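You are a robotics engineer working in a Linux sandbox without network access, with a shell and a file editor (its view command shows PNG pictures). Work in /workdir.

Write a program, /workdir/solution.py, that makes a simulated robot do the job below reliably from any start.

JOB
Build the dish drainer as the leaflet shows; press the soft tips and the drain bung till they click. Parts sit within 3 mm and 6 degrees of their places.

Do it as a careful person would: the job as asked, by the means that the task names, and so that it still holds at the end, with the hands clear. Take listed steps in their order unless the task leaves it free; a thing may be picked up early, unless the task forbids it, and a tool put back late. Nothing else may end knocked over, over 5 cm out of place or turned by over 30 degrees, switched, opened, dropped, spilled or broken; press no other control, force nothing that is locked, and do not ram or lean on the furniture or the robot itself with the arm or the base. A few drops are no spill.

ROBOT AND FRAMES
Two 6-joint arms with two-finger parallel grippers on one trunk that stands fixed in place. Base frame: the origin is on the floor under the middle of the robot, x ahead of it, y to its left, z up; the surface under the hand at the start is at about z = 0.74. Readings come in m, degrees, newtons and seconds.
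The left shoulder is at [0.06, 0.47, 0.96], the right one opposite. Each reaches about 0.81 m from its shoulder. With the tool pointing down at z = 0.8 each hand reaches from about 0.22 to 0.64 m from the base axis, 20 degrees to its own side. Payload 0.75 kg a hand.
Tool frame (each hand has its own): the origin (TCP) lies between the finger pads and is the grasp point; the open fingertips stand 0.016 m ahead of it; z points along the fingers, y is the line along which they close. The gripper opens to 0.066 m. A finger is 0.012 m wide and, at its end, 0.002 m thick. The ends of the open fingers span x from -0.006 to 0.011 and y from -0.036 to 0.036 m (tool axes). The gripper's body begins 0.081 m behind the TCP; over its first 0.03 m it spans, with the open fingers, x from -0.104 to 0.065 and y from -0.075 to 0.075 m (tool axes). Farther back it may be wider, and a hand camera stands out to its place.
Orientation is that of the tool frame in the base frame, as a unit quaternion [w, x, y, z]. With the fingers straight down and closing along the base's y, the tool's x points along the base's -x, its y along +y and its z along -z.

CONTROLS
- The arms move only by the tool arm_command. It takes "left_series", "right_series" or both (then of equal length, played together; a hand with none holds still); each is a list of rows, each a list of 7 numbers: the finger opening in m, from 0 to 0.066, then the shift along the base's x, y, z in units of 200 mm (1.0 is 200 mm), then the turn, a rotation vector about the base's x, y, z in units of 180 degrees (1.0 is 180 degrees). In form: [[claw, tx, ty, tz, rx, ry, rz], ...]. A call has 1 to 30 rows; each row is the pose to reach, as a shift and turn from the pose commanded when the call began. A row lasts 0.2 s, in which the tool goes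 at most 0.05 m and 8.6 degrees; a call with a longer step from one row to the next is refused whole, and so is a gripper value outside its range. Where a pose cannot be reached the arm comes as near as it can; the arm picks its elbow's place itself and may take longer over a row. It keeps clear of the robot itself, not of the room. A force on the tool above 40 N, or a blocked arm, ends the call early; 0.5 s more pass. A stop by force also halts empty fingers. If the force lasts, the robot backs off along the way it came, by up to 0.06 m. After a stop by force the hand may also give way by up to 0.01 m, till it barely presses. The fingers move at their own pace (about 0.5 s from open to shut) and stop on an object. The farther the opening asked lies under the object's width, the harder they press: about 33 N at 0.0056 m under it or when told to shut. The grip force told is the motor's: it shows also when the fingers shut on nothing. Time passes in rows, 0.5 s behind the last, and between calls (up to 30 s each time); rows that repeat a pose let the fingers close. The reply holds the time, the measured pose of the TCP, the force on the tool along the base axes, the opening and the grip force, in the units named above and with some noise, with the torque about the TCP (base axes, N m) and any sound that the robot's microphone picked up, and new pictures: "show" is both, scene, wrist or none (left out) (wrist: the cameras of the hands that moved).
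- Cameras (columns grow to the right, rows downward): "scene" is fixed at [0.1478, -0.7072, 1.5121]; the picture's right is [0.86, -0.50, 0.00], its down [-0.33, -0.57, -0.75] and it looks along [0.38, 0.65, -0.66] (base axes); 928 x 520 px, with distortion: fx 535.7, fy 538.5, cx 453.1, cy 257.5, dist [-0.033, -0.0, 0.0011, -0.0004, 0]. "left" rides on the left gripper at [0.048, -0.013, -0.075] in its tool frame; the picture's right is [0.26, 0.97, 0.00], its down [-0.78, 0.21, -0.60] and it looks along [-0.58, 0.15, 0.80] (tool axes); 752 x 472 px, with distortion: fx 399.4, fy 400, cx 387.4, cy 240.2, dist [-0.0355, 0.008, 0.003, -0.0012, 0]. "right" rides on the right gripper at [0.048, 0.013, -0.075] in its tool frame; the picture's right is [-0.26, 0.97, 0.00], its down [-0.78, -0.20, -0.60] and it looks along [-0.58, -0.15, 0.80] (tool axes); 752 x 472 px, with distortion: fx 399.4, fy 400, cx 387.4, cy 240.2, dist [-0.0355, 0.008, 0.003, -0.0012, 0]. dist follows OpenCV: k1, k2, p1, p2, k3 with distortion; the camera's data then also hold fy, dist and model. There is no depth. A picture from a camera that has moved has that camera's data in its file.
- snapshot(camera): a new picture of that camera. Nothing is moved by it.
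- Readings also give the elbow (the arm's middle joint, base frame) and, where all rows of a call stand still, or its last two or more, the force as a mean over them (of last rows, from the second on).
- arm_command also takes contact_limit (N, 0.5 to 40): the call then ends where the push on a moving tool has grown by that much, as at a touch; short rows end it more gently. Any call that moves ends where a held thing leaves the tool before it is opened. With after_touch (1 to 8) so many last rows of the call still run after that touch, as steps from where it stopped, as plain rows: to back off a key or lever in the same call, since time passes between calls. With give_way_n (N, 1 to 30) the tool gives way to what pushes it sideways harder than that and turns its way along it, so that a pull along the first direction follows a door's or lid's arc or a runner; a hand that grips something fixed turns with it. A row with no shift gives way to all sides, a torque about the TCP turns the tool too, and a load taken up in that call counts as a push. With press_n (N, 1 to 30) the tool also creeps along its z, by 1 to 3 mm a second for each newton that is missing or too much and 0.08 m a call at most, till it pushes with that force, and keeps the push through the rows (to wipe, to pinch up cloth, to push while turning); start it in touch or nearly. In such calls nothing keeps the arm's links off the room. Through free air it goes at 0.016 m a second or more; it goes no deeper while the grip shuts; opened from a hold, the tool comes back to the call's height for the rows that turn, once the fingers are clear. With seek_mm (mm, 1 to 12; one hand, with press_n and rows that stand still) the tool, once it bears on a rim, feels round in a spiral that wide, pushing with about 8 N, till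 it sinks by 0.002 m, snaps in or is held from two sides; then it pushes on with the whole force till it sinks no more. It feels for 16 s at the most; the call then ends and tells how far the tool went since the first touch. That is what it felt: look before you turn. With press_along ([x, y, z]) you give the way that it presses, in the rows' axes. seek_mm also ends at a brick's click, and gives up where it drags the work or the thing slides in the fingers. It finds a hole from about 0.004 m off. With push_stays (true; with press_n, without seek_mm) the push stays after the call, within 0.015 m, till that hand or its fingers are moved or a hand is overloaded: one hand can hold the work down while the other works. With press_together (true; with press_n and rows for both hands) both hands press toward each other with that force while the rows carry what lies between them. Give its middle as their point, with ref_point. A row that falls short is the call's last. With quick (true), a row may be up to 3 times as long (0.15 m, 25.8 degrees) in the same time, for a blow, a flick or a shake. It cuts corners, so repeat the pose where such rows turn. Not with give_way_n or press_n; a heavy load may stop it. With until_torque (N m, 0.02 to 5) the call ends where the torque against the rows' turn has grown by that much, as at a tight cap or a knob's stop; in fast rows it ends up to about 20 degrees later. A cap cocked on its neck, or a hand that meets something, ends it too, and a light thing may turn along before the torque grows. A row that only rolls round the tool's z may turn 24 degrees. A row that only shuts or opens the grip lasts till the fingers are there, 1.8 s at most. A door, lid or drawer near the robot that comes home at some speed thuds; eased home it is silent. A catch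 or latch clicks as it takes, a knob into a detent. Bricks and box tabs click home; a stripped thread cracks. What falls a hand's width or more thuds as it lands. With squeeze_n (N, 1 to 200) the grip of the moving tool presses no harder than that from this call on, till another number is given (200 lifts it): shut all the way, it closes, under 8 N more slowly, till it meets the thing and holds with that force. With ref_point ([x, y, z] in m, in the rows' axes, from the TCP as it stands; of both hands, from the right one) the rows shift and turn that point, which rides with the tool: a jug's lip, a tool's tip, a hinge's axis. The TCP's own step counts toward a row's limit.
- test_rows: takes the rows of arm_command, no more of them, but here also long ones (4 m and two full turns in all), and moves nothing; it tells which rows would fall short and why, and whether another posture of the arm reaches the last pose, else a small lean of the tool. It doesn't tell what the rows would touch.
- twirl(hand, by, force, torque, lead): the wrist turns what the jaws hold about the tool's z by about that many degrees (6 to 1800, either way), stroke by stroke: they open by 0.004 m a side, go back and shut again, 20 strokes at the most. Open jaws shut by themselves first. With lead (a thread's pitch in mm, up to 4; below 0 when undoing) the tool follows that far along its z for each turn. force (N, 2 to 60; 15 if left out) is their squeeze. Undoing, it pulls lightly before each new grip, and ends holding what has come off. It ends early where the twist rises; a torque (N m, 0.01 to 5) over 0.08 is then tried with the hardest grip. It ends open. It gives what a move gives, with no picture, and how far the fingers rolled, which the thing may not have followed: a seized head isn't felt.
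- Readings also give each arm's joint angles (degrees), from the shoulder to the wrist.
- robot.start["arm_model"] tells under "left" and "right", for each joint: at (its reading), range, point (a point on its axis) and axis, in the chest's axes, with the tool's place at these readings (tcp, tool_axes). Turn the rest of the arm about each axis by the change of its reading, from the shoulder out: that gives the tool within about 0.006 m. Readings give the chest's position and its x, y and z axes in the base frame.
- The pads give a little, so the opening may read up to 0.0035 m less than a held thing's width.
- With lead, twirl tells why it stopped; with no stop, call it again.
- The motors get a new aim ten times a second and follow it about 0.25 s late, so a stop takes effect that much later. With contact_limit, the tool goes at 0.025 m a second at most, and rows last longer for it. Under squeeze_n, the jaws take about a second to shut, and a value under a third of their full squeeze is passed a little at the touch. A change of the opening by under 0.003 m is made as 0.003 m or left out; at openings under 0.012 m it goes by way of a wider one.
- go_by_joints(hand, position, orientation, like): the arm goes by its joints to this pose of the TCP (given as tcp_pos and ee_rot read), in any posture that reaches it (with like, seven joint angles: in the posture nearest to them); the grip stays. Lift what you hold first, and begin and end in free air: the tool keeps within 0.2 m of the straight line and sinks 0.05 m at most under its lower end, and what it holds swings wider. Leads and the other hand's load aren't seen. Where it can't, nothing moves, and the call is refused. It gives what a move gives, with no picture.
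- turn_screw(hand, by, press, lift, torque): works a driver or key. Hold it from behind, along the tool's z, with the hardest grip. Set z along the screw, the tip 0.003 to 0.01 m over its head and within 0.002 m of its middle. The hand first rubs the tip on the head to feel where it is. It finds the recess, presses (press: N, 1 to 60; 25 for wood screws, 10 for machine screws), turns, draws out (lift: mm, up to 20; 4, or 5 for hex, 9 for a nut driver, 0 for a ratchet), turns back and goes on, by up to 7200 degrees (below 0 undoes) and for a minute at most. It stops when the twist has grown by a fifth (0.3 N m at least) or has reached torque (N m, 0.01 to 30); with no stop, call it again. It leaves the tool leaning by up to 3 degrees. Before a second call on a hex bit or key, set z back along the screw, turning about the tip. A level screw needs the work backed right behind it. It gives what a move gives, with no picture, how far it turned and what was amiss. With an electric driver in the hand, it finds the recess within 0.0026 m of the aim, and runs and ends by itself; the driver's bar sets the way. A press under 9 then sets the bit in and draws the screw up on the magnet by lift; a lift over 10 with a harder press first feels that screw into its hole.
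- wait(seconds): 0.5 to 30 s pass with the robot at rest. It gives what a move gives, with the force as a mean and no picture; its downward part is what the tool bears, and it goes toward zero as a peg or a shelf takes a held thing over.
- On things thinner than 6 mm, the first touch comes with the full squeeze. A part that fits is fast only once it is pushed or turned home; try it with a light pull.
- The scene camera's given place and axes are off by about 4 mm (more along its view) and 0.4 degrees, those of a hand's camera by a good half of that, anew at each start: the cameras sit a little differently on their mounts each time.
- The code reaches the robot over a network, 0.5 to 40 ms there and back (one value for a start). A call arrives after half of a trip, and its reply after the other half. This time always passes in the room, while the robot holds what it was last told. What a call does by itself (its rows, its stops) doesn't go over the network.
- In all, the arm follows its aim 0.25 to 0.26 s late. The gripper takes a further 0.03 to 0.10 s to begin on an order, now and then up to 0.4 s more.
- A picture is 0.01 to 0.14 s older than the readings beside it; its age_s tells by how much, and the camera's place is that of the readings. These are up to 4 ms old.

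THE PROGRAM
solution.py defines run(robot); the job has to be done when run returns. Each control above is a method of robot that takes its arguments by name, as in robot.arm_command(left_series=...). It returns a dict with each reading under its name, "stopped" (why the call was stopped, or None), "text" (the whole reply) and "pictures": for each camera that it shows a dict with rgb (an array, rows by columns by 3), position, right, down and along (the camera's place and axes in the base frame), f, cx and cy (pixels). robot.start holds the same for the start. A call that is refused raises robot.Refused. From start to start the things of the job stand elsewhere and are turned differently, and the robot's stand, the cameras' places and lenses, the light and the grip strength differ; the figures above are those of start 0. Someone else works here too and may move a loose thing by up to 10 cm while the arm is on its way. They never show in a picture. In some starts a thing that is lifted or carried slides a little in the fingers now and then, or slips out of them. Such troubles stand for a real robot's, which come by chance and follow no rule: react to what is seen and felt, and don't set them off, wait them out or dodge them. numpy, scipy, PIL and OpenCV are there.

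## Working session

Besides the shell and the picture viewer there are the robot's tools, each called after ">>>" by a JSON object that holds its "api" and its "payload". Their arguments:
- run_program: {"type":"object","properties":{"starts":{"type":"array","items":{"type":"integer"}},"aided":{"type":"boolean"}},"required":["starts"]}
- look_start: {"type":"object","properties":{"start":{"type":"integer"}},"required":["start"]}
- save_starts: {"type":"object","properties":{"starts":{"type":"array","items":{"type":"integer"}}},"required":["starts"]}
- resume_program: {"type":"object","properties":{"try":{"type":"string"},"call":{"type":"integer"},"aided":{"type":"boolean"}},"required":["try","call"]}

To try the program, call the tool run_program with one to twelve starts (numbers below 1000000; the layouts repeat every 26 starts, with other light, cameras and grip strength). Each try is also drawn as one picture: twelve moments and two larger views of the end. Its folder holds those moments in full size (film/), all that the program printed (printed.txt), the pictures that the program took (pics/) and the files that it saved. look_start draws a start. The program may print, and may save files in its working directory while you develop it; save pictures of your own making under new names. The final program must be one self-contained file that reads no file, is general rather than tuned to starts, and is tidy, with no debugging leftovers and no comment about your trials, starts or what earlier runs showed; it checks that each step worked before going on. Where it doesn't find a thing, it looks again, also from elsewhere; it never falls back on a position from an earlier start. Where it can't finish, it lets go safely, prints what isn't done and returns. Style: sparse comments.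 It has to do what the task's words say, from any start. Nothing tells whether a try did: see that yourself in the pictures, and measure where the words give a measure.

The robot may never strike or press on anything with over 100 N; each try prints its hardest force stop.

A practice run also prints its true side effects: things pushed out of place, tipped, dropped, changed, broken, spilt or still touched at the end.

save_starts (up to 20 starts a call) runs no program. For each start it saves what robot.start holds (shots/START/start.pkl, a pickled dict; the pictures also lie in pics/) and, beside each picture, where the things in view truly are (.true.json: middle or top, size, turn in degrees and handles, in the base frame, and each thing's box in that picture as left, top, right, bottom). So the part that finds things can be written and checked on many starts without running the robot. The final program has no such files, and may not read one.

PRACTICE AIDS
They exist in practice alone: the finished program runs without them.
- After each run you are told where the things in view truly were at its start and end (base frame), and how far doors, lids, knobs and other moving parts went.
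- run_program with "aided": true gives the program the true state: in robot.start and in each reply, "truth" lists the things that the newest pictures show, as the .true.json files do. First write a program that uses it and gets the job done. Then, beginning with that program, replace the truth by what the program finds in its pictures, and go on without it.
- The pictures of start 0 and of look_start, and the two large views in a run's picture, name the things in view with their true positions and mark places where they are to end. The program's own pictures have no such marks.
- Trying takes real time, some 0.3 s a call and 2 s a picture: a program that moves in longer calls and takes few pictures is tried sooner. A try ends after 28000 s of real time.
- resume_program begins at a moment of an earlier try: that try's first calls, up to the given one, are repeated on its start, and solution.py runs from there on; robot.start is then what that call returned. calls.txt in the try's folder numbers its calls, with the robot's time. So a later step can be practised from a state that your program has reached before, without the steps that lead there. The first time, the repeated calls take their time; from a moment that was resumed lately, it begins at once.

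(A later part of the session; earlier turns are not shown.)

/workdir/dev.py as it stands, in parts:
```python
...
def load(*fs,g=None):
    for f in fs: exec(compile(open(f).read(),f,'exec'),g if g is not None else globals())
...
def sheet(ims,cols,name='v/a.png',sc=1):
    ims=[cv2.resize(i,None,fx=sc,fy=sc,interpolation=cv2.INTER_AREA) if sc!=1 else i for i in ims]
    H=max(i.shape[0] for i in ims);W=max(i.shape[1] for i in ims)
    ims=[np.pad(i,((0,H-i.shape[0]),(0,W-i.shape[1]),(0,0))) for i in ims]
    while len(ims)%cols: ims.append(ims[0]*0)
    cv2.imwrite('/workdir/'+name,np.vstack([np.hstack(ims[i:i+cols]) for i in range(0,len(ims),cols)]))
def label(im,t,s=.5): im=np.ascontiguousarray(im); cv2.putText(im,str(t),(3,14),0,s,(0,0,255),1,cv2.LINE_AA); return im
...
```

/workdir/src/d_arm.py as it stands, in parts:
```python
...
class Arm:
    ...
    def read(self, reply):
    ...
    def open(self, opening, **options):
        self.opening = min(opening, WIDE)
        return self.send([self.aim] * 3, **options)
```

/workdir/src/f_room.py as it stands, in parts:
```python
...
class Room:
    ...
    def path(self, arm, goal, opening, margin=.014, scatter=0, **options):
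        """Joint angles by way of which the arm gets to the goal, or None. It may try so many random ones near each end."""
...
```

```bash
cd /workdir && sed -n 440,466p runs/033_start275/calls.txt | tr '\n' ';'; echo; python3 - <<'EOF'
import glob,json,os
fs=sorted(glob.glob('runs/033_start275/pics/*.json'),key=lambda f:int(os.path.basename(f).split('_')[0]))
d=json.load(open(fs[100])); print(d.keys())
for f in fs:
    n=int(os.path.basename(f).split('_')[0])
    if 455<n<530: d=json.load(open(f)); print(os.path.basename(f),d.get('time'),d['position'])
EOF
sed -n '/===== hoop 5/,$p' runs/034_start275/log.txt | grep -v settle | cut -c1-150 | head -90
```

```text
440 836.0 s arm_command;441 837.8 s arm_command;442 838.5 s arm_command;443 839.3 s arm_command;444 842.2 s arm_command;445 842.9 s arm_command;446 844.5 s arm_command;447 846.0 s arm_command;448 847.1 s arm_command;449 848.3 s arm_command;450 850.2 s arm_command;451 851.3 s arm_command;452 852.9 s arm_command;453 854.8 s arm_command;454 859.1 s arm_command;455 860.0 s arm_command;456 861.1 s arm_command;457 862.1 s arm_command;458 862.9 s go_by_joints;459 864.0 s arm_command;460 864.8 s arm_command;461 867.8 s arm_command;462 870.5 s arm_command;463 871.7 s arm_command;464 872.9 s arm_command;465 874.0 s arm_command;466 875.1 s arm_command;
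dict_keys(['position', 'right', 'down', 'along', 'f', 'cx', 'cy', 'fy', 'dist', 'model', 'age_s'])
456_left.json None [0.4488, -0.0098, 0.9169]
461_right.json None [0.484, -0.1938, 0.9045]
462_left.json None [0.437, 0.0097, 0.9572]
464_left.json None [0.463, 0.3797, 0.9595]
474_left.json None [0.459, 0.0299, 0.9603]
475_right.json None [0.4809, -0.1639, 0.904]
477_right.json None [0.4815, -0.1644, 0.9037]
478_right.json None [0.3776, -0.0949, 1.0636]
486_right.json None [0.3774, -0.0934, 1.0639]
487_left.json None [0.4586, 0.029, 0.924]
492_right.json None [0.3774, -0.093, 1.0636]
493_left.json None [0.4523, 0.0529, 0.9622]
495_left.json None [0.456, 0.3067, 0.9607]
511_left.json None [0.4528, 0.0398, 0.9581]
512_right.json None [0.4189, -0.149, 0.923]
513_right.json None [0.5218, -0.191, 0.8772]
525_right.json None [0.5231, -0.1913, 0.8766]
526_left.json None [0.4543, 0.035, 0.9263]
419 794| ===== hoop 5
419 794| PICK hoop left 1.3 [ -3.91  29.13  96.18 -40.3   52.52  13.18] [-0.11 -0.49 -0.87] [ 1.94  4.05 95.87]
419 794|   travel left 1 1.0 [ -1.12  24.04  96.21 -37.94  57.99  11.77]
420 797|    arrived 1.4462055699320968 0.2861440133497267
421 798|   look left doubt 1.1 share 0.82 support 78 [ 0.08 -0.73  0.1  -0.1  -0.03  0.1 ]
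421 798|   confirm hoop share 0.93 support 56 [ 0.07  0.14 -0.16 -0.09 -0.28 -0.14]
426 806|  grasp hoop left width 4.6 [ 1.63 -0.27  0.62  0.17 -0.53  0.06]
428 809| NEXT seat 0.5
428 809|   travel left 3 1.0 [-39.78  50.33  47.88 -21.65  59.59 -39.43]
429 814|    arrived 0.7695315954639693 0.15038645998541325
430 815|   look left doubt 1.0 share 0.92 support 139 [-0.08  0.22  0.25  0.04  0.01 -0.06]
430 815|   travel right 1 1.0 [ 32.68  35.19  84.69  49.72  40.8  -53.21]
431 816|    arrived 2.1984422482373422 0.3073810782398476
431 816|   look right doubt 0.9 share 0.91 support 330 [-0.29  0.5  -0.12 -0.    0.01 -0.01]
431 816|   measure hoop 2 share 0.94 support 102 [-0.3  -0.33 -0.46 -0.04  0.27  0.18] [0.18 0.33 0.17]
431 816|   travel right 2 1.0 [ 23.26  52.06  62.49  70.39  63.61 115.11]
432 823|    arrived 1.7664501288593277 0.2563336642418368
432 823|   look right doubt 1.1 share 0.87 support 311 [-0.29  0.   -0.1  -0.03  0.04 -0.02]
432 823|   measure hoop 3 share 0.91 support 186 [-0.16 -0.61 -0.43  0.16  0.34  0.14] [0.1  0.16 0.1 ]
438 830|  sink step 3.0 force 1.1 height 21.2 [ 0.75 -0.47] 0.0046
439 832|  sink step 3.0 force 1.6 height 18.8 [ 0.91 -0.52] 0.0046
440 833|  sink step 3.0 force 2.0 height 15.6 [-0.01 -0.63] 0.0046
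441 834|  sink step 3.1 force 2.2 height 11.0 [-0.1   0.24] 0.0046
442 835|  sink step 4.5 force 1.8 height 5.3 [-0.13  0.  ] 0.0046
443 836|  sink step 4.6 force 1.5 height 0.8 [-0.02 -0.25] 0.0046
445 838|   look right doubt 1.0 share 0.85 support 255 [-0.11  0.04 -0.15  0.02 -0.   -0.05]
446 838|   look left doubt 0.9 share 0.85 support 69 [-0.1   0.29  0.13 -0.05 -0.03 -0.04]
446 838|   measure hoop 2 share 0.88 support 97 [ 0.17 -0.83  0.47  0.66 -0.05 -0.21] [0.35 0.71 0.35]
446 838|  bottomed True [ 0.24 -0.52  0.48]
451 844|   look right doubt 0.9 share 0.83 support 276 [ 0.06  0.07 -0.16  0.03 -0.02 -0.01]
452 845|   look left doubt 0.9 share 0.83 support 148 [-0.04  0.12  0.24  0.04 -0.02 -0.07]
452 845|  check hoop 5 share 0.91 support 152 [ 0.05 -0.37 -0.23 -0.09  0.08  0.12] [0.21 0.26 0.08]
452 845| ===== hoop 4
452 845| PICK hoop left 1.0 [-16.58  28.23  92.99 -12.18  47.99 -16.11] [-0.18 -0.19 -0.97] [ 1.49  1.57 96.87]
452 845|   travel left 1 1.0 [-15.87  22.59  93.08 -11.59  53.56 -16.49]
453 848|    arrived 0.2031555261954384 0.28940651177147303
454 849|   look left doubt 1.0 share 0.89 support 105 [ 0.21 -0.57 -0.23 -0.09 -0.02  0.04]
454 849|   confirm hoop share 0.80 support 49 [ 0.14  0.52  0.09 -0.05  0.09  0.01]
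458 855|  grasp hoop left width 4.6 [ 0.78 -0.72 -0.02 -0.03 -0.16 -0.22]
460 858| NEXT seat 0.6
460 858|   travel left 3 1.0 [-42.76  54.33  36.26  -2.79  76.5  -48.19]
461 863|    arrived 1.071343527702395 0.24637913459246646
462 863|   look left doubt 1.0 share 0.85 support 175 [-0.01  0.16  0.32  0.02  0.03 -0.06]
462 863|   travel right 1 1.0 [ 20.77  49.25  84.7  103.15  59.67 114.46]
463 866|    arrived 2.3163863125386417 0.566245648724584
463 866|   look right doubt 1.0 share 0.82 support 237 [ 0.23  0.23  0.67  0.09  0.01 -0.07]
463 866|   measure hoop 2 share 0.95 support 118 [-0.78  0.82  0.19 -0.49 -0.27 -0.04] [0.18 0.39 0.14]
463 866|   travel right 1 1.0 [ 34.14  30.21 108.78 115.16  40.37 -52.09]
464 871|    arrived 0.7799687765288602 0.47722891849686877
464 871|   look right doubt 1.1 share 0.85 support 288 [-0.07  0.8   0.32  0.07 -0.01 -0.02]
464 871|   measure hoop 3 share 0.94 support 219 [-0.86  0.19  0.25 -0.08 -0.26  0.02] [0.14 0.19 0.09]
466 874|  sink step 3.0 force 1.5 height 21.1 [2.05 0.11] 0.0046
467 875|  sink step 3.0 force 2.5 height 14.7 [-0.51  0.13] 0.0046
468 876|  sink step 3.4 force 1.5 height 12.2 [ 0.66 -0.08] 0.0046
469 877|  sink step 4.1 force 2.0 height 8.3 [ 0.55 -0.67] 0.0046
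470 878|  sink step 5.3 force 2.4 height 2.6 [ 0.74 -0.53] 0.0046
471 879|  sink step 3.8 force 2.3 height -0.5 [ 0.77 -2.55] 0.0046
473 881|   look right doubt 0.9 share 0.86 support 264 [ 0.13  0.28  0.18 -0.03 -0.   -0.03]
474 882|   look left doubt 0.9 share 0.77 support 116 [ 0.08  0.22  0.02  0.03 -0.01 -0.06]
474 882|   measure hoop 2 share 0.91 support 99 [ 2.62  3.05 -1.55 -2.03  1.55 -0.19] [0.44 0.57 0.16]
474 882|  bottomed True [-0.09 -1.99  6.96]
475 883|  sink step 5.1 force 1.4 height 2.1 [-0.28 -0.92] 0.0046
476 884|  sink step 3.6 force 1.6 height -0.4 [ 0.51 -1.46] 0.0046
```

```bash
cd /workdir && md5sum solution.py runs/032_start256/solution.py runs/033_start279/solution.py
```

```text
f9e40e6a548166282a01753c3bd7bd17  solution.py
f9e40e6a548166282a01753c3bd7bd17  runs/032_start256/solution.py
f9e40e6a548166282a01753c3bd7bd17  runs/033_start279/solution.py
```

>>> {"api": "run_program", "payload": {"starts": [280,281]}}

```text
start 280: the program ran to its end; ended at 1526 s after 851 calls; force stops 0; side effects: none; picture: runs/035_start280/film.png
truly, at the start (base frame, m): plate hoop middle [0.518, 0.368, 0.798], turned -90.0 degrees; plate hoop middle [0.518, 0.332, 0.798], turned -90.0 degrees; plate hoop middle [0.518, 0.296, 0.798], turned -90.0 degrees; plate hoop middle [0.518, 0.26, 0.798], turned -90.0 degrees; plate hoop middle [0.518, 0.224, 0.798], turned -90.0 degrees; plate hoop middle [0.518, 0.188, 0.798], turned -90.0 degrees; bamboo peg middle [0.533, -0.202, 0.802], turned 90.0 degrees; bamboo peg middle [0.533, -0.252, 0.802], turned 90.0 degrees; bamboo peg middle [0.533, -0.302, 0.802], turned 90.0 degrees; bamboo peg middle [0.533, -0.352, 0.802], turned 90.0 degrees; white cutlery cup middle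 [0.624, -0.213, 0.794], turned -13.0 degrees; teal cutlery cup middle [0.676, -0.392, 0.794], turned 36.0 degrees; orange cup divider middle [0.658, 0.293, 0.803], turned -90.0 degrees; soft peg tip middle [0.414, -0.251, 0.762], turned -18.0 degrees; soft peg tip middle [0.437, -0.359, 0.762], turned -148.0 degrees; soft peg tip middle [0.362, -0.201, 0.749], turned -5.0 degrees
truly, at the end (base frame, m): plate hoop middle [0.507, -0.032, 0.804], turned -90.0 degrees; plate hoop middle [0.506, 0.0, 0.804], turned -90.0 degrees; plate hoop middle [0.506, 0.031, 0.804], turned -90.0 degrees; plate hoop middle [0.506, 0.063, 0.804], turned -90.0 degrees; plate hoop middle [0.506, 0.096, 0.804], turned -90.0 degrees; plate hoop middle [0.506, 0.128, 0.804], turned -90.0 degrees; bamboo peg middle [0.596, 0.071, 0.808], turned 142.0 degrees; bamboo peg middle [0.596, 0.019, 0.808], turned 165.0 degrees; bamboo peg middle [0.595, 0.123, 0.808], turned -15.0 degrees; bamboo peg middle [0.597, -0.033, 0.808], turned 172.0 degrees; white cutlery cup middle [0.58, -0.105, 0.8], turned 91.0 degrees; teal cutlery cup middle [0.511, -0.106, 0.8], turned 90.0 degrees; orange cup divider middle [0.512, -0.105, 0.813], turned -90.0 degrees; soft peg tip middle [0.596, 0.019, 0.855], turned -104.0 degrees; soft peg tip middle [0.596, 0.071, 0.855], turned 118.0 degrees; soft peg tip middle [0.595, 0.123, 0.855], turned 33.0 degrees
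Trouble: the tip is not where it was
The dish drainer is built.

start 281: the program ran to its end; ended at 1395 s after 720 calls; force stops 0; side effects: none; picture: runs/035_start281/film.png
truly, at the start (base frame, m): plate hoop middle [0.518, 0.368, 0.798], turned -90.0 degrees; plate hoop middle [0.518, 0.332, 0.798], turned -90.0 degrees; plate hoop middle [0.518, 0.296, 0.798], turned -90.0 degrees; plate hoop middle [0.518, 0.26, 0.798], turned -90.0 degrees; plate hoop middle [0.518, 0.224, 0.798], turned -90.0 degrees; plate hoop middle [0.518, 0.188, 0.798], turned -90.0 degrees; bamboo peg middle [0.533, -0.202, 0.802], turned 90.0 degrees; bamboo peg middle [0.533, -0.252, 0.802], turned 90.0 degrees; bamboo peg middle [0.533, -0.302, 0.802], turned 90.0 degrees; bamboo peg middle [0.533, -0.352, 0.802], turned 90.0 degrees; white cutlery cup middle [0.637, -0.434, 0.788], turned -132.0 degrees; teal cutlery cup middle [0.683, -0.225, 0.794], turned 172.0 degrees; orange cup divider middle [0.658, 0.293, 0.803], turned -90.0 degrees; soft peg tip middle [0.666, -0.051, 0.762], turned -146.0 degrees; soft peg tip middle [0.429, -0.247, 0.762], turned -31.0 degrees; soft peg tip middle [0.574, -0.393, 0.762], turned -66.0 degrees
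truly, at the end (base frame, m): plate hoop middle [0.507, -0.031, 0.804], turned -90.0 degrees; plate hoop middle [0.507, 0.0, 0.804], turned -90.0 degrees; plate hoop middle [0.507, 0.031, 0.804], turned -90.0 degrees; plate hoop middle [0.507, 0.065, 0.804], turned -90.0 degrees; plate hoop middle [0.507, 0.097, 0.804], turned -90.0 degrees; plate hoop middle [0.507, 0.129, 0.804], turned -90.0 degrees; bamboo peg middle [0.597, 0.072, 0.808], turned 133.0 degrees; bamboo peg middle [0.597, 0.02, 0.808], turned 165.0 degrees; bamboo peg middle [0.597, 0.124, 0.808], turned -77.0 degrees; bamboo peg middle [0.597, -0.032, 0.808], turned 179.0 degrees; white cutlery cup middle [0.581, -0.105, 0.8], turned -90.0 degrees; teal cutlery cup middle [0.511, -0.104, 0.8], turned 89.0 degrees; orange cup divider middle [0.512, -0.104, 0.813], turned 89.0 degrees; soft peg tip middle [0.597, 0.124, 0.855], turned 30.0 degrees; soft peg tip middle [0.597, 0.072, 0.855], turned 41.0 degrees; soft peg tip middle [0.597, -0.032, 0.855], turned 42.0 degrees
Trouble: the bung is not where it was
The dish drainer is built.
```

```bash
cd /workdir && cat > t10.py <<'EOF'
exec(open('dev.py').read())
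ims=[]
for d in sorted(glob.glob('runs/033_start*')+glob.glob('runs/035_start*')):
    s=int(d.split('start')[1])
    fs=sorted(glob.glob(d+'/pics/*.png'),key=lambda f:int(os.path.basename(f).split('_')[0]))
    for f in fs[-4:]:
        ims.append(label(cv2.convertScaleAbs(cv2.imread(f),alpha=1.15),f'{s} {os.path.basename(f)[:-4]}',.7))
sheet(ims[:28],4,'v/a.png',.5); sheet(ims[28:],4,'v/b.png',.5)
EOF
python3 t10.py
```

```text
(no output)
```

View /workdir/v/a.png

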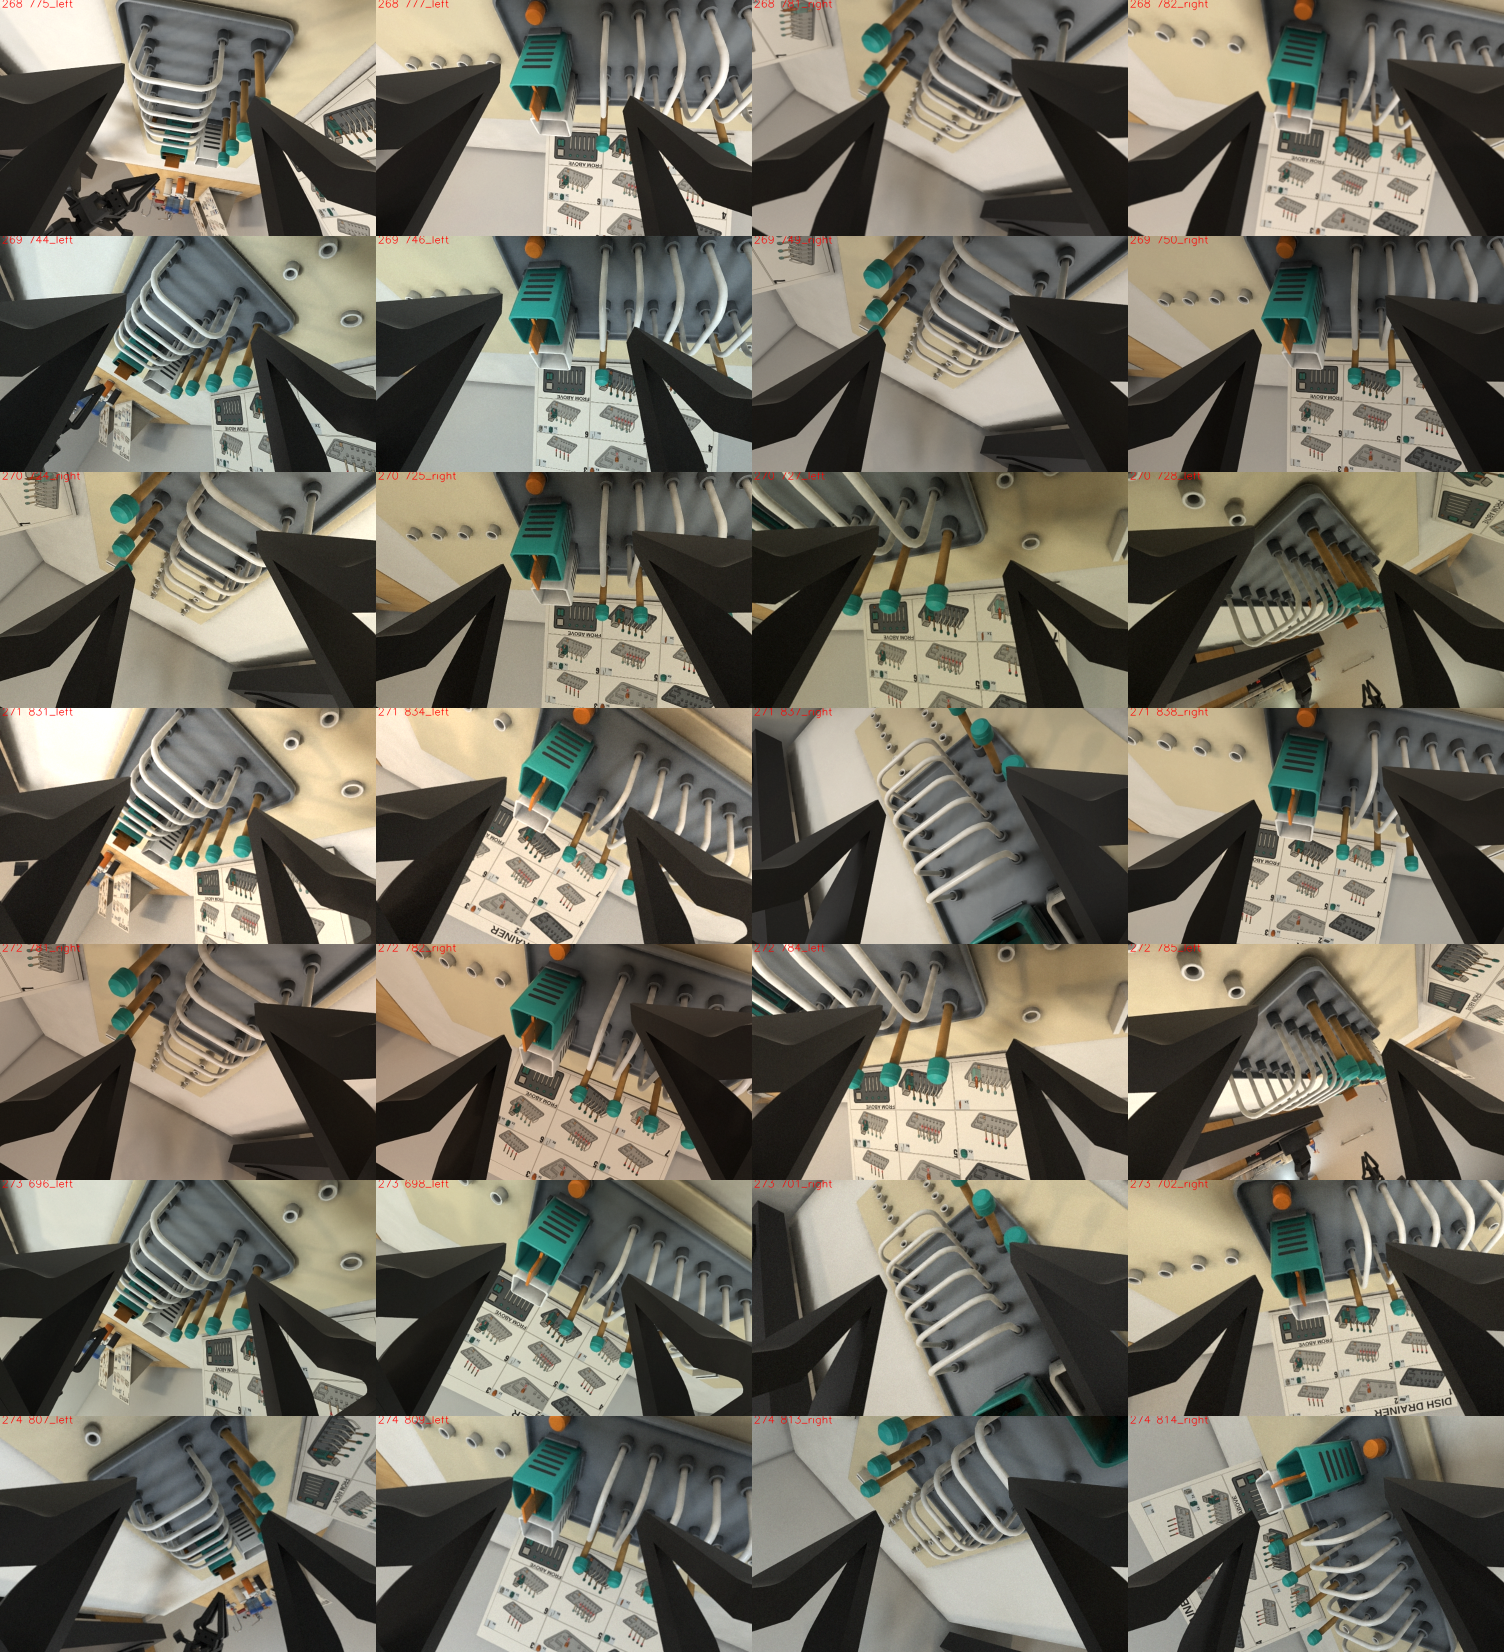

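View /workdir/v/b.png

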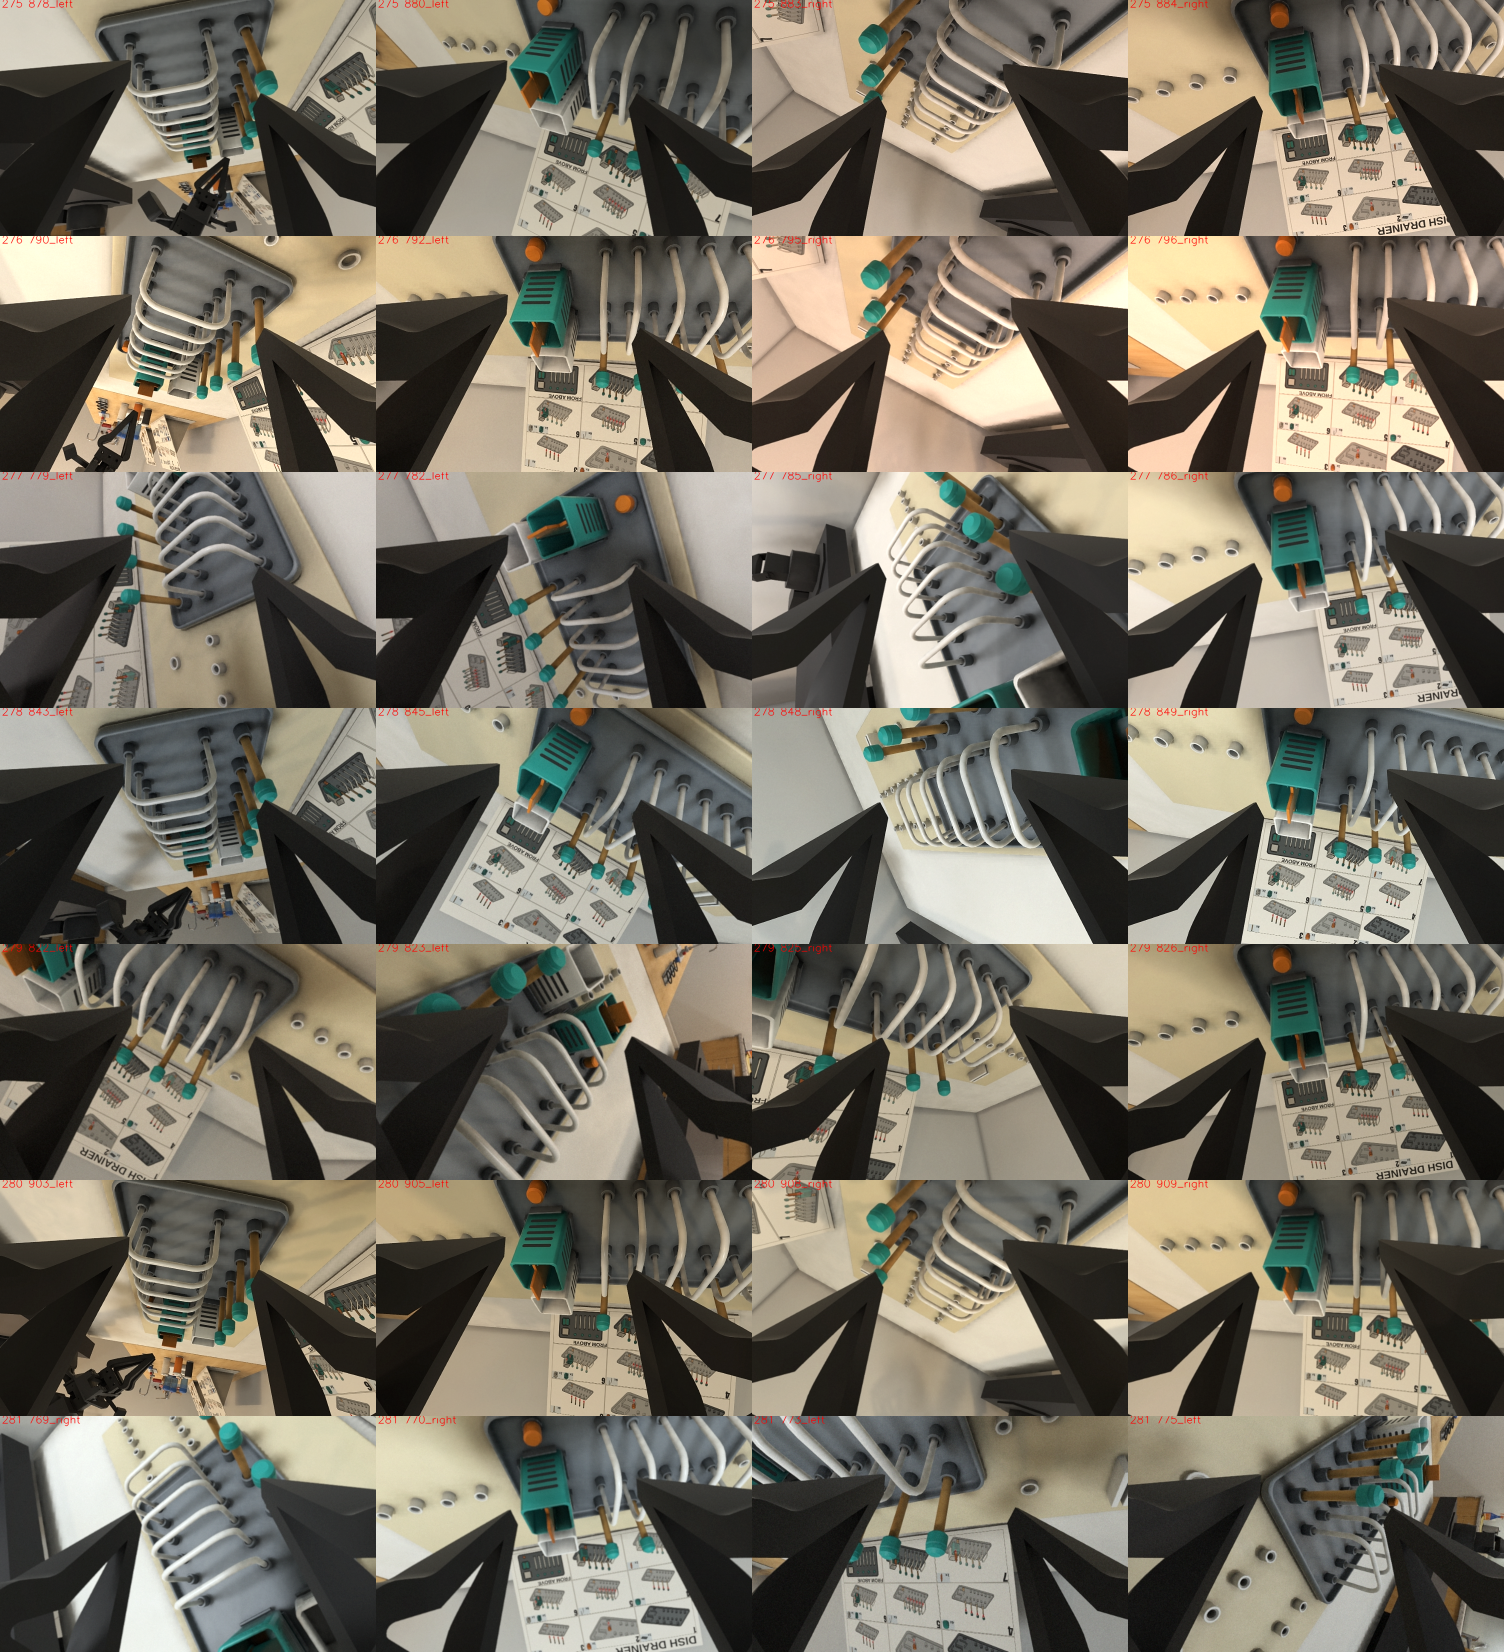

